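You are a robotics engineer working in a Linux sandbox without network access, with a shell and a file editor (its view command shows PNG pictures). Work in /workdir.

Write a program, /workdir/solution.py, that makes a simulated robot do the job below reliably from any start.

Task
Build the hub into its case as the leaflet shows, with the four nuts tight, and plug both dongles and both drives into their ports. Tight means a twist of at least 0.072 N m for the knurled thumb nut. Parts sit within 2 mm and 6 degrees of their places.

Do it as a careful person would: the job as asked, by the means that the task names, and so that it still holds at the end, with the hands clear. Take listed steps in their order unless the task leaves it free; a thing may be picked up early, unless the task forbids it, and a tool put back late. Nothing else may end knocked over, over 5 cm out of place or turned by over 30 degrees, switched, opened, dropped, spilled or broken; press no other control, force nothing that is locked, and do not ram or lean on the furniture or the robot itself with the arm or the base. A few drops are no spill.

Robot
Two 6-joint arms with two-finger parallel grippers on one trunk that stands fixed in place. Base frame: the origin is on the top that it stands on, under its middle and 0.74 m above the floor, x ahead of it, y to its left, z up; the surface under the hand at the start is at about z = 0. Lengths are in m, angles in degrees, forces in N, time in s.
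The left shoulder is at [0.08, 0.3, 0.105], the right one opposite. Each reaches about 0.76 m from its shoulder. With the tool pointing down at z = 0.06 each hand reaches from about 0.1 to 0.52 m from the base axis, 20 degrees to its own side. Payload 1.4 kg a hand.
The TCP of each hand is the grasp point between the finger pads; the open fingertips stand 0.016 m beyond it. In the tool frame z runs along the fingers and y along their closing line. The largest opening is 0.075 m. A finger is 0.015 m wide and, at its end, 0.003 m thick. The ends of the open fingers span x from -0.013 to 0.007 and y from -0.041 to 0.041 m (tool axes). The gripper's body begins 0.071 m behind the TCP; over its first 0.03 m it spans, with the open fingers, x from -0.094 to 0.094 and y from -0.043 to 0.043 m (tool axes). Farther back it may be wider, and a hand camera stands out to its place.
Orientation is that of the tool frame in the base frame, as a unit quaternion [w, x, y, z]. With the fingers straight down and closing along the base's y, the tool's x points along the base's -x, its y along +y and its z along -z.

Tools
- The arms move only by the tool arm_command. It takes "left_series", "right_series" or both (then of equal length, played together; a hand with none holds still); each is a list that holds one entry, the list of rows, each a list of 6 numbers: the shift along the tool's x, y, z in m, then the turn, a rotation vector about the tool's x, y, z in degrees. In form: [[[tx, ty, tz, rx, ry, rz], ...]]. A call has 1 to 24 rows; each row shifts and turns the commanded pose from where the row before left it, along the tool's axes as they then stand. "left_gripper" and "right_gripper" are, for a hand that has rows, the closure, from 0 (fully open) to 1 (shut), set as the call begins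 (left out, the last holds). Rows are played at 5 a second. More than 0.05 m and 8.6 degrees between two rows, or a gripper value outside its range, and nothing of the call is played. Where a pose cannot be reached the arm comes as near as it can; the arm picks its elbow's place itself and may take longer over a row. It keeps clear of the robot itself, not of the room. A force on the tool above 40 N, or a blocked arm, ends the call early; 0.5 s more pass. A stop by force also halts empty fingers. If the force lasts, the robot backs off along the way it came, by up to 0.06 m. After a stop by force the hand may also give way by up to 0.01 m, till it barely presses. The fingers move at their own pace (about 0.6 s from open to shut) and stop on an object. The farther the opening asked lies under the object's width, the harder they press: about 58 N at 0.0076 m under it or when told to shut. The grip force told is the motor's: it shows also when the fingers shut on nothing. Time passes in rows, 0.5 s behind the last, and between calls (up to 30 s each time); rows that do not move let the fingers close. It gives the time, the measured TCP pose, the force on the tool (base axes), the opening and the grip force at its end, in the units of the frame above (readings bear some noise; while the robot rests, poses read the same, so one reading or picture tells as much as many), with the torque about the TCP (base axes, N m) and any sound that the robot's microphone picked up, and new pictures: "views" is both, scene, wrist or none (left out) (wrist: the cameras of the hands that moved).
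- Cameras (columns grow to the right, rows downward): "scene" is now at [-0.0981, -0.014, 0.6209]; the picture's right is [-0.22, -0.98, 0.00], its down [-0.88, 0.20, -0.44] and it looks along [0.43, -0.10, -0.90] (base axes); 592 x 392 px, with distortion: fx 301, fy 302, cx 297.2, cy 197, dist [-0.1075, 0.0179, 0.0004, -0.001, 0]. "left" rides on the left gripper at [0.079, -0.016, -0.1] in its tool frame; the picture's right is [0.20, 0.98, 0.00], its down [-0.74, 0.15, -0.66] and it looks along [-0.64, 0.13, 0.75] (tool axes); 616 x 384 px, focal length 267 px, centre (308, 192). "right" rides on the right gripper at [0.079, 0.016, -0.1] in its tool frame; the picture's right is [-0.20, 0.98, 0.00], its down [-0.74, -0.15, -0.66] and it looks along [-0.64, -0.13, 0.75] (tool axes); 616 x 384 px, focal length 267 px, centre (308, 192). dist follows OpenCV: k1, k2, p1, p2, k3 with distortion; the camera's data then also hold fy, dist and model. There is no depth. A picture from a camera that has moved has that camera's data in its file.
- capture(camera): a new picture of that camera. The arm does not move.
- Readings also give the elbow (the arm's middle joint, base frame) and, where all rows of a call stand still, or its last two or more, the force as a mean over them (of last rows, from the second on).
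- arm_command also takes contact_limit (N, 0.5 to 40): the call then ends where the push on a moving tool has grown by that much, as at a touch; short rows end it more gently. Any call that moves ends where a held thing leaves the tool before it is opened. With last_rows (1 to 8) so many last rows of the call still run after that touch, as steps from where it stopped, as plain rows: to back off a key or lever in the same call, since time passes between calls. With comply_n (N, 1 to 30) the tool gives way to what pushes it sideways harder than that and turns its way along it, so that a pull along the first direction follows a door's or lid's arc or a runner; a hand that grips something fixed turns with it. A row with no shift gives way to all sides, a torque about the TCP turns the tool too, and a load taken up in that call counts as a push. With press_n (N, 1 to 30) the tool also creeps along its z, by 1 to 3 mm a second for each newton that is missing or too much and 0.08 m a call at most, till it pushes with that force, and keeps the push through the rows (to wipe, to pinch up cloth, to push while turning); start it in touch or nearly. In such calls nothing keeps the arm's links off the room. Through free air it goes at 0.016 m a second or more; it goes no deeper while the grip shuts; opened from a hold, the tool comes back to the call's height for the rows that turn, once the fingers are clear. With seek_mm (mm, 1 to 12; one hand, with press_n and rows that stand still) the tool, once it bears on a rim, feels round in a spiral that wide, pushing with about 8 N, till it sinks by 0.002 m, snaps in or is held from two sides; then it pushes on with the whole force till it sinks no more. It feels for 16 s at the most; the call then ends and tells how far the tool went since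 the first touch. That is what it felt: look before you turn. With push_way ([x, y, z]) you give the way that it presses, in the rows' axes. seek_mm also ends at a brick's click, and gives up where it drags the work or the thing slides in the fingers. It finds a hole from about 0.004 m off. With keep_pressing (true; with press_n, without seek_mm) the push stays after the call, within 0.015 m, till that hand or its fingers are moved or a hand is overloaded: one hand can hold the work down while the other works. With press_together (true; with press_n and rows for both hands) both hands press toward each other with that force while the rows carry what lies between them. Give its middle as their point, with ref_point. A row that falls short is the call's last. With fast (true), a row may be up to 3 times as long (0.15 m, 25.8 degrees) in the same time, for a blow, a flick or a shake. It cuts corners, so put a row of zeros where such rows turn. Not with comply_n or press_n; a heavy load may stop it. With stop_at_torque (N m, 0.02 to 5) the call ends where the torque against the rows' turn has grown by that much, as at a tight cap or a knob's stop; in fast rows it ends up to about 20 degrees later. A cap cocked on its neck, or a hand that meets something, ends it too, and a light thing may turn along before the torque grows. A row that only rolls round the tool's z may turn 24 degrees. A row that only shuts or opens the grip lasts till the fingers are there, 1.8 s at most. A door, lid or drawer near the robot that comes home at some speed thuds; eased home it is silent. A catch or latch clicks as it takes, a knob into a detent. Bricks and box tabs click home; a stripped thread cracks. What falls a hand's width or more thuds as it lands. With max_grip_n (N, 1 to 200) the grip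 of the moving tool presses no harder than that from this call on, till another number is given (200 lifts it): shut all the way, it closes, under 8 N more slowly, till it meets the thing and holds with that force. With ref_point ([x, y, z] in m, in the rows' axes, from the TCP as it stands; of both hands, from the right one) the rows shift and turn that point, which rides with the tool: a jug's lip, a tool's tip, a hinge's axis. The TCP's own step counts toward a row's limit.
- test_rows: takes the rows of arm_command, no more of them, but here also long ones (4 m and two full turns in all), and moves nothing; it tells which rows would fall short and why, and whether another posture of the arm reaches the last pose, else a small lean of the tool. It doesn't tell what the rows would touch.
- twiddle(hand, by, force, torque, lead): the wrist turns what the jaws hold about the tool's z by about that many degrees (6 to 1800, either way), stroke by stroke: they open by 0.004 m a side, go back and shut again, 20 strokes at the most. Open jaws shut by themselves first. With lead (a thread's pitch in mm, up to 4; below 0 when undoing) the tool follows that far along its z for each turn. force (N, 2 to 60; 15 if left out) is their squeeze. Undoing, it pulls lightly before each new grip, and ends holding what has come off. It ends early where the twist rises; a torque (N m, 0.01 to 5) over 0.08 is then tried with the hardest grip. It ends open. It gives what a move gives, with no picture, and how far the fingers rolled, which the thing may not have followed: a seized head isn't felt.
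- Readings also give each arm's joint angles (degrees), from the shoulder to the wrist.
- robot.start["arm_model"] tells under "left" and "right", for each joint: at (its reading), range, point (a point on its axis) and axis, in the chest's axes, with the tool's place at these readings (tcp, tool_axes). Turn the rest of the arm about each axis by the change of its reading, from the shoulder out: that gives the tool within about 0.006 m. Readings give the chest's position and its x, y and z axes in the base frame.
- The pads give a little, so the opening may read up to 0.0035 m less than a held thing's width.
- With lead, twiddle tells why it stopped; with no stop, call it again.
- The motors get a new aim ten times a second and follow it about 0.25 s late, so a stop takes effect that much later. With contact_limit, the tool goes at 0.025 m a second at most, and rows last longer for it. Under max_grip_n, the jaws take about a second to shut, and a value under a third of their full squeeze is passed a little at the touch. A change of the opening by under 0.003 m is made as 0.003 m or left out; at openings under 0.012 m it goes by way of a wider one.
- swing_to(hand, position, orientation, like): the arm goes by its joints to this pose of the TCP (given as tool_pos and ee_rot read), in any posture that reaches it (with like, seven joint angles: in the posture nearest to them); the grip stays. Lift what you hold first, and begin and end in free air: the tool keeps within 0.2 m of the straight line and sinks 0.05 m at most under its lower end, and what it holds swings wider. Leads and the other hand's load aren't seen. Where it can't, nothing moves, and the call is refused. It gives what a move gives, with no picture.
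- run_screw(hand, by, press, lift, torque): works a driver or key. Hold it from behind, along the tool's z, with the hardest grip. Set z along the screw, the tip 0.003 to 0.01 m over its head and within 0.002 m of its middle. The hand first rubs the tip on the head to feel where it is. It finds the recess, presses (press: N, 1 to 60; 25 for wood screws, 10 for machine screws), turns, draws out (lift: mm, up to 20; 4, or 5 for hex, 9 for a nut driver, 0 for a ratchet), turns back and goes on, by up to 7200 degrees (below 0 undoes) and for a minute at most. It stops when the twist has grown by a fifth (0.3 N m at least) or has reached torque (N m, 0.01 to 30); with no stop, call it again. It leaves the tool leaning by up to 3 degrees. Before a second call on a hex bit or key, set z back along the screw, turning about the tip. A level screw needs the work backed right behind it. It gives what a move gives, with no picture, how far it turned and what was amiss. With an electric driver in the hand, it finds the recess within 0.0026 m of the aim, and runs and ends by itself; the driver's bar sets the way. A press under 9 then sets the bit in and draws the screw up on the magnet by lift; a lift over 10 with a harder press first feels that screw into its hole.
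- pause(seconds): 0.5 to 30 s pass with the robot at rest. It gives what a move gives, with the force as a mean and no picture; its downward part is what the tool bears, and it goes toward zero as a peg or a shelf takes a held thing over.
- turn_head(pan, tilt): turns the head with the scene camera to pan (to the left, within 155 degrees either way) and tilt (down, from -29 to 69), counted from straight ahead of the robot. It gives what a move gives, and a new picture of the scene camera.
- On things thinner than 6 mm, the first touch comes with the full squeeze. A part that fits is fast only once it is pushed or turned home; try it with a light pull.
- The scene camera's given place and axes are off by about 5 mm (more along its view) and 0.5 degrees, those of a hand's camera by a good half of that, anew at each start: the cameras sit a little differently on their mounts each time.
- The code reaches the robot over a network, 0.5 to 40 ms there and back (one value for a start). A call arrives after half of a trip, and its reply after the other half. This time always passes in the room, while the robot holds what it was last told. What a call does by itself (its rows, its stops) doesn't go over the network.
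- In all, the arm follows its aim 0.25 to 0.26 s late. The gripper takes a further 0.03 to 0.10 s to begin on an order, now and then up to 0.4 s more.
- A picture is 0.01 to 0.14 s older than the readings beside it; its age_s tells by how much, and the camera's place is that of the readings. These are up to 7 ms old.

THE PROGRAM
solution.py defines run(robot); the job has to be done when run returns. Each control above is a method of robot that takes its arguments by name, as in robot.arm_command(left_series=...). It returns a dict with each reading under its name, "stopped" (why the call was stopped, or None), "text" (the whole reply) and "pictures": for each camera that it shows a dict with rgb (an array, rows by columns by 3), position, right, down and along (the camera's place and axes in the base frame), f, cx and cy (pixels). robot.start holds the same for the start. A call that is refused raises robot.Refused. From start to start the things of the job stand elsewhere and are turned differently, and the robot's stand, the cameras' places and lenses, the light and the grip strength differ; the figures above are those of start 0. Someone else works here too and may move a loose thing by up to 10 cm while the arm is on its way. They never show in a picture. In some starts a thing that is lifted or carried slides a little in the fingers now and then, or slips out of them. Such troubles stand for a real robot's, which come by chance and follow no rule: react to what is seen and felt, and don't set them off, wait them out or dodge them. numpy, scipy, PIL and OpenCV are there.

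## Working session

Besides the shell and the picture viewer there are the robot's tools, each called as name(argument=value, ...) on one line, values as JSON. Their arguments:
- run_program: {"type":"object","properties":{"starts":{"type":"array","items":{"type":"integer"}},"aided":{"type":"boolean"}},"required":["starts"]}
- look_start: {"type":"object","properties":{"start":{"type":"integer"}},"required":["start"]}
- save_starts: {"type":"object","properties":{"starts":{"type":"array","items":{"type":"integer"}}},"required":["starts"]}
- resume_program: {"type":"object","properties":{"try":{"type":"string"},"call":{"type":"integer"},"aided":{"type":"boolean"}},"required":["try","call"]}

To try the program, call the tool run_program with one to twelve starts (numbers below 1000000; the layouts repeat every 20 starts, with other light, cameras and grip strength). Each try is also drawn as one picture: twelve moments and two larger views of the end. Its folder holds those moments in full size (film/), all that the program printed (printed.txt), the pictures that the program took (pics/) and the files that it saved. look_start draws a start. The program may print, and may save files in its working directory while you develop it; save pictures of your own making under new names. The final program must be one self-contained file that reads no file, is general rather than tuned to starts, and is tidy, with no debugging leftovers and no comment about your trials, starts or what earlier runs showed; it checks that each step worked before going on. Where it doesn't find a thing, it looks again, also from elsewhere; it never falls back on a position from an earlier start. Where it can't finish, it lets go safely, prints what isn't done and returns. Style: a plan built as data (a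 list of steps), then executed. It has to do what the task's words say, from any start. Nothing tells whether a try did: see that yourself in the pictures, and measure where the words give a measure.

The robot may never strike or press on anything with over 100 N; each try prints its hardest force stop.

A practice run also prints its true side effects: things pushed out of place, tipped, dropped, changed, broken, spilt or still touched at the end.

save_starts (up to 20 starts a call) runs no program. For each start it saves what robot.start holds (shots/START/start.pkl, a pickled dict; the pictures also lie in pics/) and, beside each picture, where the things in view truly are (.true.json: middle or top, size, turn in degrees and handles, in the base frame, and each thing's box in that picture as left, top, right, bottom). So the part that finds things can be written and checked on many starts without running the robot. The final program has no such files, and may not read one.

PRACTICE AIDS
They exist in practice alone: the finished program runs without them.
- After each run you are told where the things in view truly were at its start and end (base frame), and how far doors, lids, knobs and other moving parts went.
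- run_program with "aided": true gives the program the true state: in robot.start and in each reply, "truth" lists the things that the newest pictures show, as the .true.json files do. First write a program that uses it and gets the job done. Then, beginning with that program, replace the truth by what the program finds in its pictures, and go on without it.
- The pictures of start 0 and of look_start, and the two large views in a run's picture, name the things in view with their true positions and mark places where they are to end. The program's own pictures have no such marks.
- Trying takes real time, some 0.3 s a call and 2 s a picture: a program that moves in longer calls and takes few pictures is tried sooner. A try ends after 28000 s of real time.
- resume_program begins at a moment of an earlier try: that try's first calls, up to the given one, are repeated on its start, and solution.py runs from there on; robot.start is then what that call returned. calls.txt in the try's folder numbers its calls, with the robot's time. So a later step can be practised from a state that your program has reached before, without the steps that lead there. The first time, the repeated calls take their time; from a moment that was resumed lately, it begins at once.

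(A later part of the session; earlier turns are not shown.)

```bash
cd /workdir; cat src/40_arm.py src/50_bench.py
```

```text
# ---------------------------------------------------------------- the arms

FINGER = np.array([[5.51, -0.05, 14.74], [5.84, 2.75, 15.34], [-5.05, 0, 14.92], [-4, 2, 13.5], [7.37, 0.04, 0.27],
                   [6.07, 7.63, -12.47], [-27.69, 0.68, -9.97], [-23.23, 1.76, -9.16], [-17.54, 0, 1.23],
                   [7.09, 2.94, -48.03], [6.24, 23.02, -49.59], [-62.79, 2.95, -49.22], [-62, 10, -50]])
TIP = np.array([0, 0, 15.2])        # the point between the fingertips
OPEN = 75.0
LEEWAY = 1.5                        # kept from the joints' limits
FINGERS = {s: [Solid(FINGER[:9] * (1, s, 1), BLACK), Solid(FINGER[[4, 5, 6, 7, 9, 10, 11, 12]] * (1, s, 1), BLACK),
               box((-60, 9), (-12 * s, 28 * s), (-80, -46), BLACK, sharp=False)] for s in SIGNS}
FINGER_POINTS = np.vstack([FINGERS[1][0].dotted(2), FINGERS[1][1].dotted(5)])
PALM_POINTS = np.vstack([triple(*grid(np.linspace(-94, 94, 20), np.linspace(-43, 43, 10), -71)),
                         triple(*grid((-94, 104), np.linspace(-43, 43, 6), (-85, -100, -125))),
                         [(x, y, z) for x, y in ring(60, count=12) for z in (-130, -165, -200)]])
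BULGES = np.array([(-30, 0, -80, 147), (60, 0, -100, 109), (-60, 0, 20, 147)])     # points on the hand, and the room they need


def fingers(width):
    return [Body(FINGERS[s], shift(y=s * width / 2), held=True) for s in SIGNS]


def hand_points(width):
    """Points on the hand in the tool frame, to check where it has room."""
    finger = FINGER_POINTS + (0, width / 2, 0)
    return np.vstack([finger, finger * (1, -1, 1), PALM_POINTS])


def attitude(yaw, tilt):
    """The tool's turn with level jaws: its camera looks along `yaw`, and its fingers lean that way by `tilt`."""
    return spin(z=yaw) @ spin(y=180 - np.asarray(tilt))


class Chain:
    """An arm's six joints as the robot describes them, in its base frame."""

    def __init__(self, start, side):
        model, chest = start['arm_model'][side], np.array(start['chest position'])
        self.real = np.flatnonzero(np.any(model['axis'], axis=1))
        self.at, self.range, points, axes = (np.array(model[key], float)[self.real] for key in ('at', 'range', 'point', 'axis'))
        self.points, self.axes = 1000 * (points + chest), unit(axes)
        self.tool = frame(Rotation.from_matrix(np.transpose(model['tool_axes'])).as_matrix(), 1000 * (model['tcp'] + chest))
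        self.wrist = self.points[5] + self.axes[5] * ((self.points[4] - self.points[5]) @ self.axes[5])
        self.screws = np.zeros((6, 4, 4))
        self.screws[:, :3, :3] = np.cross(np.eye(3), self.axes[:, None])
        self.screws[:, :3, 3] = np.cross(self.points, self.axes)

    def joint(self, index, change):
        change, screw = np.radians(change)[..., None, None], self.screws[index]
        return np.eye(4) + np.sin(change) * screw + (1 - np.cos(change)) * (screw @ screw)

    def links(self, joints):
        return list(itertools.accumulate((self.joint(k, joints[..., k] - self.at[k]) for k in range(6)), np.matmul))

    def pose(self, joints):
        return self.links(joints)[5] @ self.tool

    def solve(self, poses):
        """The joint angles for tool poses, elbow up. Beyond its reach the elbow's angle runs out of range."""
        (foot, shoulder, elbow, cuff), (upright, across, _, _, side, roll) = self.points[:4], self.axes
        moved = poses @ inv(self.tool)
        swing = angle_about(upright, self.wrist - foot, apply(moved, self.wrist) - foot)
        moved = self.joint(0, -swing) @ moved
        pointing = moved[..., :3, :3] @ roll
        way = np.sign(across @ np.cross(side, roll))
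        wave = way * np.degrees(np.arcsin(np.clip(pointing @ across, -1, 1)) - np.arcsin(roll @ across))
        waved = self.joint(4, wave)[..., :3, :3]
        pitch = angle_about(across, waved @ roll, pointing)
        pitched = self.joint(3, pitch)[..., :3, :3]
        rolled = angle_about(roll, side, np.swapaxes(pitched @ waved, -1, -2) @ moved[..., :3, :3] @ side)
        span = apply(moved, self.wrist) - pitched @ (self.wrist - cuff) - shoulder
        upper, fore = elbow - shoulder, cuff - elbow
        cosine = ((span ** 2).sum(-1) - upper @ upper - fore @ fore) / (2 * np.sqrt((upper @ upper) * (fore @ fore)))
        bend = np.degrees(np.arccos(np.clip(cosine, -1, 1))) - angle_about(across, upper, fore)
        lift = angle_about(across, upper + self.joint(2, bend)[..., :3, :3] @ fore, span)
        return self.at + np.stack([swing, lift, bend - 100 * np.maximum(cosine - 1, 0), pitch - lift - bend, wave, rolled], -1)

    def torques(self, joints, force):
        """The torques (N m) on the joints from the arm's own weight, and from a force on the fingertips."""
        links = self.links(joints)
        points = np.array([apply(link, point) for link, point in zip(links, self.points)])
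        axes = np.array([link[:3, :3] @ axis for link, axis in zip(links, self.axes)])
        centres = np.vstack([(points[:4] + points[1:5]) / 2, points[5], apply(links[5] @ self.tool, (10, 0, -95))])
        carried = np.triu(np.tile((0, 1.5, 1.0, 0.47, 0.4, 0.75), (6, 1)))
        levers = np.array([carried @ centres - carried.sum(1)[:, None] * points, apply(links[5] @ self.tool, TIP) - points])
        return (np.cross(levers, np.array([-9.81 * UP, force])[:, None]) * axes).sum(-1) / 1000


class Arm:
    """An arm whose true pose is kept from its readings and from errors that are learnt from its pictures."""

    # The errors: pose of the foot, joint offsets, sag for each N m, pose of the tool, and passing joint errors.
    FOOT, OFFSET, SAG, TOOL, PASSING = slice(0, 6), slice(6, 12), slice(12, 18), slice(18, 24), slice(24, 30)
    USUAL = np.r_[0, 0, 0, 0, -0.8, 0, np.zeros(6), 0, 0.05, 0, 0.45, 0.6, 0, np.zeros(12)]
    SPREAD = np.r_[12, 12, 6, 0.6, 0.6, 1, 1, 1.2, 1, 3, 2.5, 4, 0, 0.05, 0.08, 0.15, 0.2, 0,
                   0.7, 0.7, 0.7, 0.2, 0.2, 0.2, 0.06, 0.03, 0.03, 0.05, 0.05, 0.05]
    PLAY = np.array([0.12, 0, 0, 0, 0.05, 0.04])
    GIVE = np.degrees(1 / np.array([80, 80, 80, 10, 10, 10]))   # of each joint's motor, for each N m
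    PICTURE_NOISE = np.diag([0.15, 0.15, 0.15, 0.05, 0.05, 0.05]) ** 2

    def __init__(self, robot, side, base):
        self.robot, self.side, self.base = robot, side, base
        self.sign = 1 if side == 'left' else -1
        self.chain = Chain(robot.start, side)
        self.errors, self.doubt = self.USUAL.copy(), np.diag(self.SPREAD ** 2)
        self.joints, self.slack, self.load, self.parked, self.heard = self.chain.at, np.zeros(6), None, False, ''
        self.mate = None
        self.take(robot.start)
        self.restart()
        self.mount = inv(self.read) @ View(robot.start['pictures'][side]).given

    def take(self, reply):
        w, x, y, z = reply[f'{self.side}_ee_rot']
        self.read = frame(Rotation.from_quat([x, y, z, w]).as_matrix(), 1000 * np.array(reply[f'{self.side}_tool_pos']))
        self.width, self.squeeze = 1000 * reply[f'{self.side}_grip_width'], reply[f'{self.side}_finger_force']
        self.force, self.torque = (self.base[:3, :3] @ reply[f'{self.side}_wrist_{name}'] for name in ('force', 'torque'))
        joints = self.chain.solve(self.read)
        change, self.joints = joints - self.joints, joints
        self.slack = np.clip(self.slack - change, -self.PLAY, self.PLAY)
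        kept = np.ones(len(self.errors))
        kept[self.PASSING] = np.exp(-np.abs(change) / 0.5)
        self.errors = self.errors * kept
        self.doubt = self.doubt * np.outer(kept, kept) + np.diag((1 - kept ** 2) * self.SPREAD ** 2)
        return reply

    def torques(self, joints):
        return self.chain.torques(joints, -self.push @ self.base[:3, :3])

    def misreading(self, joints, errors):
        """The true pose is the first of these poses, times the read one, times the second."""
        bent = joints + self.slack + errors[..., self.OFFSET] + errors[..., self.PASSING] + errors[..., self.SAG] * self.torques(joints).sum(0)
        foot = frame(pos=self.chain.points[0])
        return (self.base @ foot @ twist(errors[..., self.FOOT]) @ inv(foot),
                inv(self.chain.pose(joints)) @ self.chain.pose(bent) @ twist(errors[..., self.TOOL]))

    @property
    def pose(self):
        before, after = self.misreading(self.joints, self.errors)
        return before @ self.read @ after

    @property
    def foot(self):
        return apply(self.base, self.chain.points[0])

    def command_for(self, pose):
        """What to ask of the robot so that the tool comes to this pose and exerts its `push` there."""
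        joints = self.joints_for(pose)
        for _ in range(2):
            before, after = self.misreading(joints, self.errors)
            reading = inv(before) @ pose @ inv(after)
            joints = self.chain.solve(reading)
        return self.chain.pose(joints - self.GIVE * self.torques(joints)[1])

    def joints_for(self, poses):
        before, _ = self.misreading(self.joints, self.errors)
        bent = self.errors[self.OFFSET] + self.errors[self.SAG] * self.torques(self.joints).sum(0)
        return self.chain.solve(inv(before) @ poses @ inv(twist(self.errors[self.TOOL]))) - bent

    def between(self, goal, shares):
        """Poses on the way to the goal: the fingertips go round the arm's foot, and the hand turns as the joints would turn it."""
        ends = np.array([self.pose, goal])
        first, last = self.joints_for(ends)
        turned = self.chain.pose(first + np.outer(shares, last - first))
        fixes = twist_of(inv(self.base @ turned[[0, -1]]) @ ends)
        turned = self.base @ turned @ twist(fixes[0] + np.outer(shares, fixes[1] - fixes[0]))
        tips = apply(ends, TIP) - self.foot
        first, last = np.c_[heading(tips), np.linalg.norm(tips[:, :2], axis=1), tips[:, 2]]
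        angles, radii, heights = (first + np.outer(shares, last - first)).T
        return frame(turned[:, :3, :3], self.foot + (spin(z=angles) @ shift(radii, 0, heights))[:, :3, 3]) @ frame(pos=-TIP)

    def eased(self, poses):
        """The poses, rolled back and leant outward about the fingertips as far as the arm needs to reach them."""
        rolls, tips = self.joints_for(poses)[:, 5], apply(poses, TIP)
        excess = rolls - np.clip(rolls, *(self.chain.range[5] + (3, -3)))
        poses = poses @ spin(z=-excess * (self.chain.axes[5] @ self.chain.tool[:3, 2]))
        step = frame(turn(1.5 * unit(np.cross(tips - self.foot, UP))), tips) @ frame(pos=-tips)
        for _ in range(40):
            short = self.leeway(poses)[:, 2:4].min(1) < LEEWAY
            if not short.any():
                break
            poses[short] = step[short] @ poses[short]
        return poses

    def leeway(self, poses):
        """How far each joint stays from its limits at these poses and, last, the hand from its own shoulder and the other one."""
        joints = self.joints_for(poses)
        limits = np.minimum(joints - self.chain.range[:, 0] - (0, 0, 12, 0, 8, 2), self.chain.range[:, 1] - joints - (0, 0, 15, 0, 8, 2))
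        away = apply(poses, BULGES[:, :3]) - self.foot
        away[..., 2] = np.maximum(away[..., 2] - 36, 0)
        apart = (apply(poses, np.outer((0, -130, -260), UP)) - self.mate.foot)[..., :2]
        return np.c_[limits, (np.linalg.norm(away, axis=-1) - BULGES[:, 3]).min(-1) / 2, (np.linalg.norm(apart, axis=-1).min(-1) - 90) / 15]

    def camera_spread(self):
        """How far the camera may be off (the root of its covariance), and how the errors go with that."""
        before, after = self.misreading(self.joints, self.errors + 0.01 * np.eye(len(self.errors)))
        slopes = twist_of(inv(self.pose @ self.mount) @ before @ self.read @ after @ self.mount) / 0.01
        spread = np.linalg.cholesky(slopes.T @ self.doubt @ slopes + self.PICTURE_NOISE)
        return spread, self.doubt @ slopes @ np.linalg.inv(spread).T

    def learn(self, fit):
        """Takes in a fit in which this arm's view was the first free thing."""
        gain = self.camera_spread()[1]
        self.errors = self.errors + gain @ fit.values[:6]
        self.doubt = self.doubt - gain @ (np.eye(6) - fit.covariance[:6, :6]) @ gain.T

    def unsettle(self, distance, strained=False):
        """Allows for the board having slid that far, and for the arm being bent by a push."""
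        self.doubt[self.FOOT, self.FOOT] += np.diag([distance, distance, 0, 0, 0, distance / 5]) ** 2
        self.doubt[self.PASSING, self.PASSING] += strained * np.diag([0.15, 0.15, 0.15, 0.4, 0.4, 0.4]) ** 2

    def capture(self):
        return View(self.robot.capture(camera=self.side)['pictures'][self.side], self.pose @ self.mount, self.mount)

    def find_mount(self):
        """Finds where the camera sits on the hand from the outlines of the fingers at three openings."""
        backdrop = Body([box((-900, 100), (-900, 900), (60, 61), TABLE, sharp=False)])
        spread = (2, 2, 4, 0.2, 0.2, 0.2)
        for width, reaches in ((OPEN, (14, 9, 5, 3, 2)), (12, (4, 3, 2)), (40, (3, 2))):
            self.grip(width)
            view, pair = self.capture(), [Body(finger.solids, finger.pose) for finger in fingers(self.width)]
            view.pose = self.mount
            fit = Fit(view, pair + [backdrop], pair, {view: spread}, reaches, gap=2)
            self.mount, spread = view.pose, fit.roots[0] @ np.linalg.cholesky(fit.covariance)

    def play(self, rows, width=None):
        request = {f'{self.side}_series': [(np.array(rows) * (0.001, 0.001, 0.001, 1, 1, 1)).tolist()]}
        if width is not None:
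            request[f'{self.side}_gripper'] = float(np.clip(1 - width / OPEN, 0, 1))
        reply = self.take(self.robot.arm_command(**request))
        self.heard += str(reply.get('heard', ''))
        for row in rows:
            self.command = self.command @ twist(row)
        cut_short = reply['stopped'] or any('reach' in key or 'would meet' in key for key in reply)
        if cut_short:
            self.restart()
            self.mate.take(reply)
            if np.linalg.norm(self.mate.force) < 6:
                self.mate.restart()
        if self.has_lost_load:
            raise Trouble(f'the {self.load.kind.name} has slipped out of the fingers')
        if cut_short:
            raise Trouble(f'the {self.side} arm did not get through')

    @property
    def has_lost_load(self):
        return self.load is not None and self.squeeze < 4

    def restart(self):
        """Counts further moves from where the hand is."""
        self.command, self.trim, self.push = self.read, np.zeros(3), np.zeros(3)

    def follow(self, poses, pace=25.0, width=None):
        """Moves through the poses, by `pace` in a row at most and in the steps of 0.1 mm that the robot takes."""
        rows, command = [], self.command
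        for pose in poses:
            wanted = self.command_for(frame(pos=self.trim) @ pose)
            change = twist_of(inv(command) @ wanted)
            for left in range(int(max(np.linalg.norm(change[:3]) / pace, np.linalg.norm(change[3:]) / 8)) + 1, 0, -1):
                rows.append(np.round(twist_of(inv(command) @ wanted) / left, 1))
                command = command @ twist(rows[-1])
        for first in range(0, len(rows), 24):
            self.play(rows[first:first + 24], width)

    def miss(self, goal):
        """How far the fingertips are from where the goal puts them."""
        return apply(goal, TIP) - apply(self.pose, TIP)

    def approach(self, goal, back, across=0.45, tries=4):
        """Comes to the goal from `back` till it ends in line with it: coming the same way, the joints lag the same."""
        way = unit(back)
        for gain in (0.9, 0.7, 0.5, 0.5, 0.5)[:tries]:
            self.follow([frame(pos=back) @ goal] * 2 + [goal] * 2, pace=2.5)
            miss = self.miss(goal)
            along = miss @ way
            if np.linalg.norm(miss - along * way) < across and abs(along) < 2:
                return
            self.trim = self.trim + gain * (miss - np.clip(along, -0.8, 0.8) * way)

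    def settle(self, goal, within=0.7):
        """Goes to a pose nearby and shakes the friction out of the joints, so that the hand does not jump later."""
        for _ in range(3):
            self.follow([goal, *shift(z=[2.6, -2.2, 1.8, -1.4, 1, -0.6, 0.3, 0]) @ goal], pace=5)
            miss = self.miss(goal)
            self.trim = self.trim + 0.8 * miss
            if np.linalg.norm(miss) < within:
                return

    def press(self, goal, force):
        """Makes for the goal, and pushes with the force (N, world axes) besides."""
        self.push = force
        self.follow([goal] * 2, pace=2.5)

    def relax(self):
        self.press(self.pose, np.zeros(3))

    def grip(self, width):
        self.play([np.zeros(6)], width)


# ---------------------------------------------------------------- the bench


class Terrain:
    """The height of what stands on the bench, on a 1 mm grid, with everything widened by a margin."""

    CORNER, SIZE = np.array([-450, -650]), np.array([800, 1300])

    def __init__(self, bodies, margin):
        self.heights = np.zeros(self.SIZE[::-1], np.float32)
        pieces = [apply(body.pose, solid.points) for body in bodies for solid in body.solids]
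        for points in sorted(pieces, key=lambda points: points[:, 2].max()):
            outline = cv2.convexHull(np.round(8 * (points[:, :2] - self.CORNER)).astype(np.int32))
            cv2.fillConvexPoly(self.heights, outline, points[:, 2].max(), shift=3)
            cv2.polylines(self.heights, [outline], True, points[:, 2].max(), round(2 * margin), shift=3)
        leaflet = 1.37 * (np.arange(self.SIZE[0]) + self.CORNER[0] - BOARD[0] - 15 + margin)
        np.maximum(self.heights, leaflet.astype(np.float32), out=self.heights)

    def room(self, poses, points):
        """For each pose, how high the lowest of the points stays above what is under it."""
        if len(poses) > 200:
            return np.concatenate([self.room(some, points) for some in np.array_split(poses, len(poses) // 100)])
        placed = apply(poses, points)
        cells = np.clip(placed[..., :2] - self.CORNER + 0.5, 0, self.SIZE - 1).astype(int)
        return (placed[..., 2] - self.heights[cells[..., 1], cells[..., 0]]).min(-1)


def ground_at(point):
    return np.where(np.all(np.abs(point[..., :2]) < BOARD, axis=-1), MAT, 0.0)


class Bench:
    """What is known of the board, the parts and the arms; it looks, and moves the arms through free air."""

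    def __init__(self, robot):
        self.robot = robot
        self.table = Body([box((-2000, 2000), (-2000, 2000), (-9, 0), TABLE, sharp=False)])
        self.board, self.case = make_board(), make_case()
        self.loose = [Part(kind, pose) for kind, pose in STANDS]
        self.attempted, self.failed = None, []      # the tool's latest goal, and those at which something went wrong
        self.dice = np.random.default_rng(1)
        base = self.find_base(robot.start['pictures']['scene'])
        self.arms = [Arm(robot, side, base) for side in ('left', 'right')]
        self.arms[1].mate, self.arms[0].mate = self.arms
        self.plates = Body([box((15, 106), (195 * b, 410 * b), (0, 4), BLACK, sharp=False) for b in SIGNS], base)

    def find_base(self, picture):
        """Where the robot stands in the world frame, from the green mat in the scene camera's picture."""
        view = View(picture)
        tones = tone(cv2.GaussianBlur(view.rgb, (0, 0), 1))
        count, labels, stats, _ = cv2.connectedComponentsWithStats(np.uint8((tones[..., 1] < -0.15) & (tones[..., 2] < -0.05)))
        if count < 2:
            raise Trouble('the board is not in view')
        pixels = np.argwhere(labels == 1 + stats[1:, cv2.CC_STAT_AREA].argmax())[:, ::-1]
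        middle, sides, angle = cv2.minAreaRect(view.on_level(pixels, MAT)[:, :2].astype(np.float32))
        board = shift(*middle) @ spin(z=(angle + 45) % 90 - 45)
        view.pose = inv(board) @ view.given
        fit = Fit(view, [self.table, self.board, self.case], [self.board, self.case], {view: (5, 5, 8, 0.4, 0.4, 1)}, (6, 4, 3, 2), gap=1)
        if fit.share < 0.25:
            raise Trouble('the board is not in view')
        base = view.pose @ inv(view.given)
        level = spin(z=heading(base[:3, 0]))
        return frame(level[:3, :3], -apply(level, inv(base)[:3, 3]) * (1, 1, 0))

    def bodies(self, arm):
        return [self.table, self.plates, self.board, self.case] + self.loose + fingers(arm.width) + [arm.load] * bool(arm.load)

    def terrain(self, margin, without=None, mast=58):
        """The kit, the robot's mast, and room for whatever lies on the table further out."""
        mast = Body([prism(ring(mast, count=12), 0, 900, BLACK)], self.arms[0].base)
        aside = Body([box((-200, 300), (b * near, b * 700), (0, height), TABLE) for b in SIGNS for near, height in ((295, 65), (460, 145))])
        return Terrain([self.plates, self.board, self.case, mast, aside] + [part for part in self.loose if part is not without], margin)

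    def look(self, arm, strained=False):
        """Takes a picture with the hand's camera, and corrects by it where the case is and, unless it is strained, the arm."""
        view = arm.capture()
        view.bodies = self.bodies(arm)
        marks = [self.board, self.case] + [part for part in self.loose if part.kind not in (NUT, LONG, HUB)]
        for slid in (1.5 * strained, 6, 25):
            before = arm.doubt.copy()
            arm.unsettle(slid, strained)
            spread = arm.camera_spread()[0]
            sharp = np.linalg.norm(spread.T * (1, 1, 1, 3, 3, 3)) < 2.5
            self.case.pose = CASE
            fit = Fit(view, view.bodies, marks, {view: spread, self.case: (0.4, 0.4, 0, 0, 0, 0.7)}, search=() if sharp else (4, 2, 1))
            view.placed = fit.share > 0.4
            if view.placed and not strained:
                arm.learn(fit)
                break
            arm.doubt = before
            if view.placed:
                break
            fit.undo()
            if len(fit.good) < 250:
                break
        return view

    def travel(self, arm, goal, width=None):
        """Takes the hand up, over all that is in its way, and down to the goal. The other hand makes way."""
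        if not arm.mate.parked:
            self.park(arm.mate)
        arm.parked, self.attempted = False, goal
        self.fly(arm, goal, width)

    def park(self, arm):
        self.fly(arm, frame(pos=arm.foot * (1, 1, 0)) @ spin(z=40 * arm.sign) @ shift(250, 0, 190) @ attitude(0, 25))
        arm.parked = True

    def route(self, arm, goal, points):
        """Poses that lead over all that is in the way; if the mast is, they swing out from it."""
        terrain = self.terrain(8, mast=46)
        count = int(max(np.linalg.norm(arm.miss(goal)) / 20, np.abs(arm.joints_for(goal) - arm.joints).max() / 6)) + 2
        for detour in (0, 3, 6):
            swing = np.pad(np.full(count, 20.0 * detour), detour, 'linear_ramp')
            poses = shift(x=swing) @ arm.between(goal, np.pad(np.linspace(0, 1, count), detour, 'edge'))
            for _ in range(2):
                heights = apply(poses, TIP)[:, 2]
                wanted = heights + np.maximum(0, 8 - terrain.room(poses, points))
                wanted = np.max([wanted, np.r_[wanted[1:], 0], np.r_[0, wanted[:-1]]], 0)
                wanted = np.minimum(np.maximum.accumulate(wanted), np.maximum.accumulate(wanted[::-1])[::-1])
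                if wanted.max() > 250:
                    break
                poses = arm.eased(shift(z=wanted - heights) @ poses)
            else:
                return [poses[0], *poses, poses[-1], goal]
        raise Trouble('there is no way for the hand')

    def fly(self, arm, goal, width=None):
        points = hand_points(max(arm.width, width or 0))
        if arm.load:
            points = np.vstack([points, apply(arm.load.pose, arm.load.kind.points)])
        poses = np.array(self.route(arm, goal, points))
        try:
            arm.follow(poses, width=width)
        except Trouble:
            if not arm.has_lost_load:
                arm.follow(poses[np.linalg.norm(arm.miss(poses), axis=1).argmin()::-1][1:5])
            raise
        off = twist_of(inv(arm.read) @ arm.command)
        if np.linalg.norm(off[:3]) > 5 or np.linalg.norm(off[3:]) > 1.2:
            arm.restart()

    def viewpoints(self, arm, spots, lowest):
        """Poses over the bench that the arm can take, how well each shows each of the spots, and from what direction."""
        low, high = np.maximum(spots[:, :2].min(0) - 120, (-230, -300)), np.minimum(spots[:, :2].max(0) + 120, (170, 300))
        x, y, z, yaw, tilt, roll = self.dice.uniform((*low, lowest, -180, -40, -20), (*high, 135, 180, 30, 20), (4000, 6)).T
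        poses = shift(x, y, z) @ attitude(yaw, tilt) @ spin(x=roll) @ frame(pos=-TIP)
        poses = poses[arm.leeway(poses).min(1) > 6]
        poses = poses[self.terrain(25).room(poses, hand_points(0)[::5]) > 25]
        cameras = poses @ arm.mount
        seen, lines = apply(inv(cameras), spots), unit(cameras[:, None, :3, 3] - spots)
        across, down = np.moveaxis(seen[..., :2] / np.maximum(seen[..., 2:], 1), -1, 0)
        free = (np.abs(across) < 1.05) & (np.abs(down) < 0.65) & (np.abs(across) > 0.8 * down + 0.25)
        nearness = np.interp(np.linalg.norm(seen, axis=-1), (110, 240, 380), (1.4, 0.7, 0))
        return poses, free * np.clip((lines[..., 2] - 0.45) / 0.3, 0, 1) * nearness, lines

    def tour(self, spots, interest, count, lowest=35):
        """Views from one place after another, each of which shows much of the spots, and from a new side."""
        options = {arm: self.viewpoints(arm, spots, lowest) for arm in self.arms}
        for _ in range(count):
            gains = {arm: worth @ interest * (0.6 if arm.parked else 1) for arm, (_, worth, _) in options.items()}
            arm = max(gains, key=lambda arm: gains[arm].max(initial=-1))
            pose, shown, line = (field[gains[arm].argmax()].copy() for field in options[arm])
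            for _, worth, lines in options.values():
                worth *= 1 - np.minimum(shown / 0.6, 1) * (0.75 + 0.24 * np.exp(4 * ((lines * line).sum(-1) - 1)))
            with contextlib.suppress(Trouble):
                self.travel(arm, pose, width=0)
                yield self.look(arm)

    def get_bearings(self, arm):
        """Learns the arm's errors from the board's middle, seen from several sides."""
        arm.find_mount()
        poses, worth, _ = self.viewpoints(arm, triple(*grid(np.linspace(-60, 60, 4), np.linspace(-140, 140, 7), 20)), 105)
        worth, joints, placed = worth.mean(1), arm.joints_for(poses), 0
        for _ in range(7):
            best = worth.argmax()
            self.travel(arm, poses[best], width=0)
            placed += self.look(arm).placed
            if placed == 4:
                return
            worth *= np.clip(np.linalg.norm((joints - joints[best]) / (40, 60, 60, 40, 40, 120), axis=1), 0, 1)
        raise Trouble(f'the {arm.side} hand does not find the board')
```

```bash
cd /workdir; cat src/60_moves.py src/65_find.py src/90_run.py
```

```text
# ---------------------------------------------------------------- choosing grasps

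TILTS = np.array([-38, -30, -20, -10, -5, 0, 2.5, 5, 10, 15, 20, 25, 30, 34, 38])
YAWS = np.arange(0, 360, 15)
GAP = 4.0                   # between an open finger and the part
STEADY = 22                 # a round part rights itself from this many degrees
# How far off its middle, how far askew and how shallow a part may be taken, as a rule and where it lies in a corner.
PROPER = (0, -2.5, 2.5), (0,), (1,)
CRAMPED = (0, -2, 2, -3.5, 3.5, -5, 5, -9, 9), (0, -10, 10, -20, 20, -32, 32, -45, 45), (1, 0.45)


def is_upright(part):
    return lean_of(part.pose) < 20


def lowest(poses, points):
    return apply(poses, points)[..., 2].min(-1)


def rested(kind, poses):
    """The poses into which parts of this kind would settle from these, and by how many degrees they turn for that."""
    axes = poses[:, :3, 2] * np.where(kind.flips & (poses[:, 2:3, 2] < 0), -1, 1)
    leans = np.degrees(np.arccos(np.clip(axes[:, 2], -1, 1)))
    nearest = np.abs(leans[:, None] - kind.rests).argmin(1)
    yaws = heading(axes) + 90 if kind.is_round else heading(poses[:, :3, 0])
    places = shift(*poses[:, :2, 3].T, ground_at(poses[:, :3, 3]) + kind.heights[nearest])
    return places @ spin(z=yaws) @ spin(x=kind.rests[nearest]), np.abs(leans - kind.rests[nearest])


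def at_rest(kind, pose):
    return Part(kind, rested(kind, pose[None])[0][0])


def tumbles(poses):
    """How often a resting part has to be tipped over till it stands upright."""
    return np.ceil((lean_of(poses) - 20) / 90)


def pinches(part, skews):
    """For each width that level jaws can close on, the yaws of the tool at which they do."""
    if part.kind.is_round and abs(part.pose[2, 2]) > 0.9:
        return [(part.kind.widths[0], YAWS)]
    return [(width, heading(part.pose[:3, axis]) + np.add(*grid((-90, 90), skews)))
            for axis, width in part.kind.widths.items() if abs(part.pose[2, axis]) < 0.2]


def grasps(part, yaws, tilts, offsets=0.0, shares=1.0):
    """The tool's poses for pinching the part, that far off its middle and at that share of the proper depth."""
    middle, (sine, cosine) = part.pose[:3, 3], (np.sin(np.radians(tilts)), np.cos(np.radians(tilts)))
    depth = shares * min(part.kind.depth if is_upright(part) else 4.5, middle[2] - ground_at(middle) - 0.9)
    tools = (frame(pos=middle) @ spin(z=yaws) @ shift(x=offsets) @ attitude(0, tilts)
             @ shift(-3 * sine, 0, (depth - 2.5 * np.abs(sine)) / cosine - TIP[2]))
    return shift(z=np.maximum(0, ground_at(middle) + 0.6 - lowest(tools, FINGER))) @ tools


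def tilt_of(tools):
    return np.degrees(np.arctan2(-tools[..., 2, 0], -tools[..., 2, 2]))


class Move:
    """One way of taking a part: the arm, the tool's pose on the part, the part's width there, and where the part goes."""

    def __init__(self, arm, part, grasp, width, goal, merit):
        self.arm, self.part, self.grasp, self.width, self.goal, self.merit = arm, part, grasp, width, goal, merit


def best_of(moves):
    return max((move for move in moves if move and np.isfinite(move.merit)), key=lambda move: move.merit, default=None)


class Planner:
    """Rates the ways in which the arms can move one part, or could if it lay elsewhere."""

    def __init__(self, bench, part):
        self.arms, self.failed = bench.arms, bench.failed
        self.terrains = [bench.terrain(margin, without=part) for margin in (0.5, 2, 5)]

    def rate(self, arm, tools, width, back=6 * UP, care=1.0):
        """How good the tool's poses are for the joints and the fingers; minus infinity where they won't do.

        An arm is the stiffer and the more exact the less it reaches out; `care` tells how much that counts.
        """
        leeway = np.minimum(arm.leeway(tools), arm.leeway(frame(pos=back) @ tools)).min(1)
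        reach = np.linalg.norm(tools[:, :2, 3] - arm.foot[:2], axis=1)
        merits = np.where(leeway > LEEWAY, 0.1 * np.minimum(leeway, 12) - care * (reach / 300) ** 2, -np.inf)
        merits -= 0.002 * np.abs(arm.joints_for(tools)[:, 5])
        for failed in self.failed:
            merits -= 5 * np.exp(-np.linalg.norm((tools - failed)[:, :3] / (0.7, 0.7, 0.7, 40), axis=(1, 2)) ** 2)
        points, fits = np.vstack([hand_points(width + 2 * GAP), hand_points(width + 1)[:2 * len(FINGER_POINTS)]]), np.isfinite(merits)
        for terrain, loss in zip(self.terrains, (np.inf, 4, 1.5)):
            fits[fits] = terrain.room(tools[fits], points) > 0.3
            merits[~fits] -= loss
        return merits

    def picks(self, part, choices=PROPER):
        """For each arm and width, the grasps that it can take the part with, and their merits."""
        offsets, skews, depths = choices
        for arm, (width, yaws) in itertools.product(self.arms, pinches(part, skews)):
            yaws, tilts, aside, shares = grid(yaws, TILTS, offsets, depths)
            tools = grasps(part, yaws, tilts, aside, shares)
            across = apply(inv(tools) @ part.pose, part.kind.points)
            merits = self.rate(arm, tools, width) - 0.8 * np.abs(aside) - 4 * (1 - shares) - np.ptp(across[..., 1], axis=1) + width
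            merits[(across[..., 0].min(1) > 0) | (across[..., 0].max(1) < 0)] = -np.inf
            sight = np.linspace(TIP, arm.mount[:3, 3], 30)[2:]
            merits -= 3 * (self.terrains[0].room(tools, sight) < 0)
            keep = np.isfinite(merits)
            if keep.any():
                yield arm, width, inv(part.pose) @ tools[keep], merits[keep]

    def to_seat(self, part, seat, back, liking):
        """The best move straight to the seat, which the part enters from `back`. `liking` rates the tool's poses there."""
        moves, seats = [], seat @ spin(z=YAWS if part.kind.is_round else [0])
        for arm, width, holds, merits in self.picks(part) if is_upright(part) else []:
            pick, way = grid(range(len(holds)), range(len(seats)))
            tools = seats[way] @ holds[pick]
            merits = merits[pick] + liking(arm, tools)
            # Of the grasps that put the tool in the same pose at the seat, only the best one is worth rating.
            order = np.argsort(-merits)
            some = order[np.unique(np.round(tools[order].reshape(-1, 16), 2) + 0.0, axis=0, return_index=True)[1]]
            merits = merits[some] + self.rate(arm, shift(z=1.2) @ tools[some], width, back, care=2.5)
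            k = some[merits.argmax()]
            moves.append(Move(arm, part, holds[pick[k]], width, seats[way[k]], merits.max()))
        return best_of(moves)

    def to_ground(self, part, spot, picks=None):
        """For each arm and each way its hand may face, the move to the spot that leaves the part most nearly upright."""
        moves, kind = [], part.kind
        for arm, width, holds, merits in picks or self.picks(part):
            turned = attitude(0, TILTS)[:, None] @ inv(holds)
            settled, turns = rested(kind, turned.reshape(-1, 4, 4))
            losses = 20 * tumbles(settled) + np.where(turns > (STEADY if kind.is_round else 6), np.inf, 0.15 * turns)
            merits = merits - losses.reshape(len(TILTS), -1) - 0.02 * np.abs(TILTS[:, None] - 10)
            holds, turned, merits = holds[merits.argmax(1)], turned[np.arange(len(TILTS)), merits.argmax(1)], merits.max(1)
            turned[:, :3, 3] = 0
            under = np.minimum(lowest(turned, kind.points), lowest(turned @ holds, FINGER_POINTS) - 0.5)
            for yaw in YAWS[::2]:
                goals = frame(pos=spot) @ spin(z=yaw) @ shift(z=-under) @ turned
                rated = np.where(self.terrains[2].room(goals, kind.points) > -1, merits + self.rate(arm, goals @ holds, width), -np.inf)
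                moves.append(Move(arm, part, holds[rated.argmax()], width, goals[rated.argmax()], rated.max()))
        return sorted((move for move in moves if np.isfinite(move.merit)), key=lambda move: -move.merit)

    def stopover(self, part, spots, *seating):
        """A move to one of the spots, from which the part can go on to its seat or be tipped nearer to upright."""
        for spot in spots:
            moves = self.to_ground(part, spot)[:12 if part.kind.is_round else None]
            for move in moves:
                laid = at_rest(part.kind, move.goal)
                if is_upright(laid):
                    further = self.to_seat(laid, *seating)
                else:
                    further = best_of(other for other in self.to_ground(laid, spot)
                                      if tumbles(at_rest(part.kind, other.goal).pose) < tumbles(laid.pose))
                move.merit += further.merit if further else -np.inf
                if further and part.kind.is_round and is_upright(laid):
                    return move
            if best_of(moves):
                return best_of(moves)
        return None


# ---------------------------------------------------------------- finding parts

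AREA = np.array([(-260, -290), (165, 290)])     # where parts may lie


def along_axes(pose, spread):
    """Deviations along and about the axes in which the pose is given, for a Fit of the thing that has this pose."""
    spread = spread if np.ndim(spread) == 2 else np.diag(spread)
    return np.kron(np.eye(2), pose[:3, :3].T) @ spread[:, spread.any(0)]


def oddness(change):
    """How clearly (0 to 1) a change of tone is more than grain or shadow."""
    scaled = change / (0.08, 0.06, 0.08)
    scaled[..., 0] = np.maximum(scaled[..., 0], -0.3 * scaled[..., 0])
    return np.clip(np.linalg.norm(scaled, axis=-1) - 1, 0, 1)


class Ground:
    """How a picture differs from the bare mat and table, where the known bodies leave these in view."""

    def __init__(self, view):
        self.view, self.bodies = view, view.bodies + [Body([box((-94, 10), (-50, 50), (-100, -58), BLACK)], held=True)]
        pixels = np.indices(view.size, dtype=float).T
        colours = view.cast(self.bodies, pixels[::2, ::2].reshape(-1, 2))[1].reshape(pixels[::2, ::2].shape[:2] + (3,))
        places, tones = view.on_level(pixels, 0)[..., :2], tone(view.rgb)
        within = np.all((places > AREA[0]) & (places < AREA[1]), axis=-1)
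        self.bare, self.change, self.open = np.zeros_like(tones), np.zeros_like(tones), np.zeros(within.shape, np.float32)
        for colour in (GREEN, TABLE):
            mask = cv2.resize(np.uint8(np.all(colours == colour, axis=-1)), tuple(view.size), interpolation=cv2.INTER_NEAREST)
            mask = within & (cv2.erode(mask, np.ones((3, 3))) > 0)
            if mask.sum() > 500:
                self.bare[mask], self.change[mask], self.open[mask] = tone(colour), tones[mask] - np.median(tones[mask], axis=0), 1
        # Shade is the median brightness nearby; covered pixels vote for black and white in turn, which cancels out.
        votes = np.where(self.open, np.clip(128 + 80 * self.change[..., 0], 0, 255), pixels.sum(-1) % 2 * 255)
        self.change[..., 0] -= self.open * (cv2.medianBlur(np.uint8(votes), 41) - 128.0) / 80

    def shows(self, colour, bare, change):
        return 2 / (2 + (bare + change - tone(colour)) ** 2 @ TONE_TRUST) * oddness(change)

    def suspects(self, kind):
        """Places with a patch of about this kind's size and, for the small round ones, its colour; the largest first."""
        patches = np.uint8((self.shows(kind.colour, self.bare, self.change) if kind.is_round else oddness(self.change)) > 0.5)
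        _, labels, _, middles = cv2.connectedComponentsWithStats(cv2.dilate(patches, np.ones((3, 3))))
        places = self.view.on_level(middles, ground_at(self.view.on_level(middles, MAT))[:, None] + kind.heights[0])
        areas = np.bincount(labels.ravel(), patches.ravel()) * self.pixel_area(places)
        return [places[k] for k in np.argsort(-areas) if 0.2 < areas[k] / kind.radius ** 2 < 4]

    def pixel_area(self, places):
        seen = apply(inv(self.view.pose), places)
        return seen[..., 2] ** 3 / np.linalg.norm(seen, axis=-1) / self.view.focal.prod()

    def likeness(self, part, offsets):
        """For each offset of the part, the area (mm2) over which the picture shows it, less that which speaks against it."""
        view, kind = self.view, part.kind
        middles = view.pixels(apply(inv(view.pose), part.pose[:3, 3] + np.vstack([np.zeros(3), offsets])))
        area = self.pixel_area(part.pose[:3, 3])
        step = (kind.radius + 4) / 14 / np.sqrt(area)
        pixels = middles[0] + step * np.transpose(grid(*[np.arange(-16, 17)] * 2))
        _, colours, owners = view.cast([part] + self.bodies, pixels)
        spots, covered = pixels + (middles[1:] - middles[0])[:, None], owners == 0
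        bare, change = view.sample(spots, self.bare), view.sample(spots, self.change)
        shown = self.shows(np.where(covered[:, None], colours, kind.colour), bare, change)
        missing = oddness(tone(colours) - bare) * (1 - oddness(change))
        gains = np.where(covered, shown - missing, -shown * (shown > 0.5))
        return (gains * (view.sample(spots, self.open) == 1) * view.inside(spots)).sum(1) * step ** 2 * area


def locate(view, part, spread, looks=None):
    """Corrects where a part lies, within deviations along and about the world's axes, in the best of its looks; gives the fit."""
    spread = np.multiply(spread, (1, 1, 1, 1, 1, not (part.kind.is_round and abs(part.pose[2, 2]) > 0.9)))
    bodies, usual, fits = view.bodies + [part] * (part not in view.bodies), part.solids, []
    for part.solids in [usual] + [solids for solids in looks or [] if solids is not usual]:
        fits.append(Fit(view, bodies, [part], {part: along_axes(part.pose, spread)}, search=(2, 1), spacing=1.5))
        fits[-1].undo()
    fit, part.solids = max(fits, key=lambda fit: fit.share), usual
    fit.put(fit.values * fit.holds)
    return fit


def identify(views, kind, place):
    """The part of this kind that rests near the place as the views show it, if there is one."""
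    grounds, found = [Ground(view) for view in views], []
    offsets = triple(*grid(*[np.linspace(-1, 1, 13) * max(6, kind.radius / 2)] * 2), 0)
    for rest, height in zip(kind.rests, kind.heights):
        trials = []
        for yaw in [0] if kind.is_round and rest % 180 == 0 else YAWS[:12] if kind.flips else YAWS:
            part = Part(kind, shift(*place[:2], ground_at(place) + height) @ spin(z=yaw) @ spin(x=rest))
            scores = np.mean([ground.likeness(part, offsets) for ground in grounds], 0) / kind.radius ** 2
            part.pose = frame(pos=offsets[scores.argmax()]) @ part.pose
            share = np.mean([locate(view, part, (1, 1, 0, 0, 0, 5)).share for view in views]) if scores.max() > -0.3 else 0
            trials.append((scores.max(), share, part))
        found.append(max(trials, key=lambda trial: 0.3 * trial[0] + trial[1]))
    say('   identify', kind.name, place, *[f'| {lean_of(p.pose):.0f} {a:.2f} {b:.2f} {p.pose[:2, 3]} {heading(p.pose[:3, 0]):.0f}' for a, b, p in found])
    score, share, part = max(found, key=lambda trial: 0.3 * trial[0] + trial[1])
    return part if 0.3 * score + share > 0.55 else None


class Finder(Bench):
    """Keeps track of the loose parts, and looks for those that are missing."""

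    def __init__(self, robot):
        super().__init__(robot)
        self.missing = [(kind, None) for kind in 4 * (LONG, NUT)]   # with the place where each was last known to be

    def lose(self, part, place):
        self.loose = [other for other in self.loose if other is not part]
        self.missing.append((part.kind, place))

    def search(self):
        """Looks over the bench till all missing parts are found, first where they were last."""
        spots = triple(*grid(*(np.arange(low, high, 20) for low, high in (AREA + ((40, 20), (0, 0))).T)), MAT)
        interest = 1 + sum(30 * np.exp(-(np.linalg.norm(spots - place, axis=1) / 90) ** 2) for _, place in self.missing if place is not None)
        checked = []
        for view in self.tour(spots, interest * np.ones(len(spots)), 22 if self.missing else 0, lowest=75):
            ground = Ground(view)
            for kind in dict(self.missing):
                for place in ground.suspects(kind):
                    known = [part.pose[:3, 3] for part in self.loose if part.kind is kind] + checked
                    near = np.linalg.norm(place - view.pose[:3, 3]) < 320
                    if near and kind in dict(self.missing) and all(np.linalg.norm(place - other) > 9 for other in known):
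                        checked.append(place)
                        self.inspect(kind, place)
            if not self.missing:
                return

    def inspect(self, kind, place):
        """Takes a close look from three sides at what may be a missing part."""
        part = identify(list(self.tour(place[None], np.ones(1), 3)), kind, place)
        if part and all(np.linalg.norm((part.pose - other.pose)[:3, 3]) > 6 for other in self.loose):
            self.loose.append(part)
            del self.missing[[missed for missed, _ in self.missing].index(kind)]

    def find(self, kind):
        """The loose parts of this kind, those that stand upright first."""
        if not any(part.kind is kind for part in self.loose):
            self.search()
        parts = [part for part in self.loose if part.kind is kind]
        if not parts:
            raise Trouble(f'the {kind.name} is not to be found')
        return sorted(parts, key=lambda part: tumbles(part.pose))
# ---------------------------------------------------------------- the job


def port(kind, side, end):
    """The seat of a plug in the port on the left (1) or right (-1) side, at the far (1) or near (-1) end."""
    return shift(11.85 * end, (39 - SOCKET + kind.front) * side, 12.45) @ spin(z=-90 * side)


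# Each step: the skill, the part, and its seat in the frame of the case bottom's top face.
PLAN = ([('stack', SHORT, shift(x, y, 4)) for x, y in POSTS]
        + [('stack', HUB, shift(z=8.8))]
        + [('stack', LONG, shift(x, y, 15.6)) for x, y in POSTS]
        + [('stack', COVER, shift(z=23.1))]
        + [('screw', NUT, shift(x, y, 29.1)) for x, y in POSTS]
        + [('plug_in', kind, port(kind, side, end))
           for kind, side, end in ((DONGLE, 1, -1), (DONGLE, -1, 1), (RED_DRIVE, 1, 1), (BLUE_DRIVE, -1, -1))])


def run(robot):
    worker, left = None, list(PLAN)
    try:
        worker = Worker(robot)
        worker.prepare()
        while left:
            worker.carry_out(*left[0])
            del left[0]
    except (Trouble, robot.Refused) as trouble:
        print(f'Stopped: {trouble}.')
        print('Not done:', ', '.join(f'{skill} {kind.name}' for skill, kind, _ in left))
    if worker:
        worker.finish()
```

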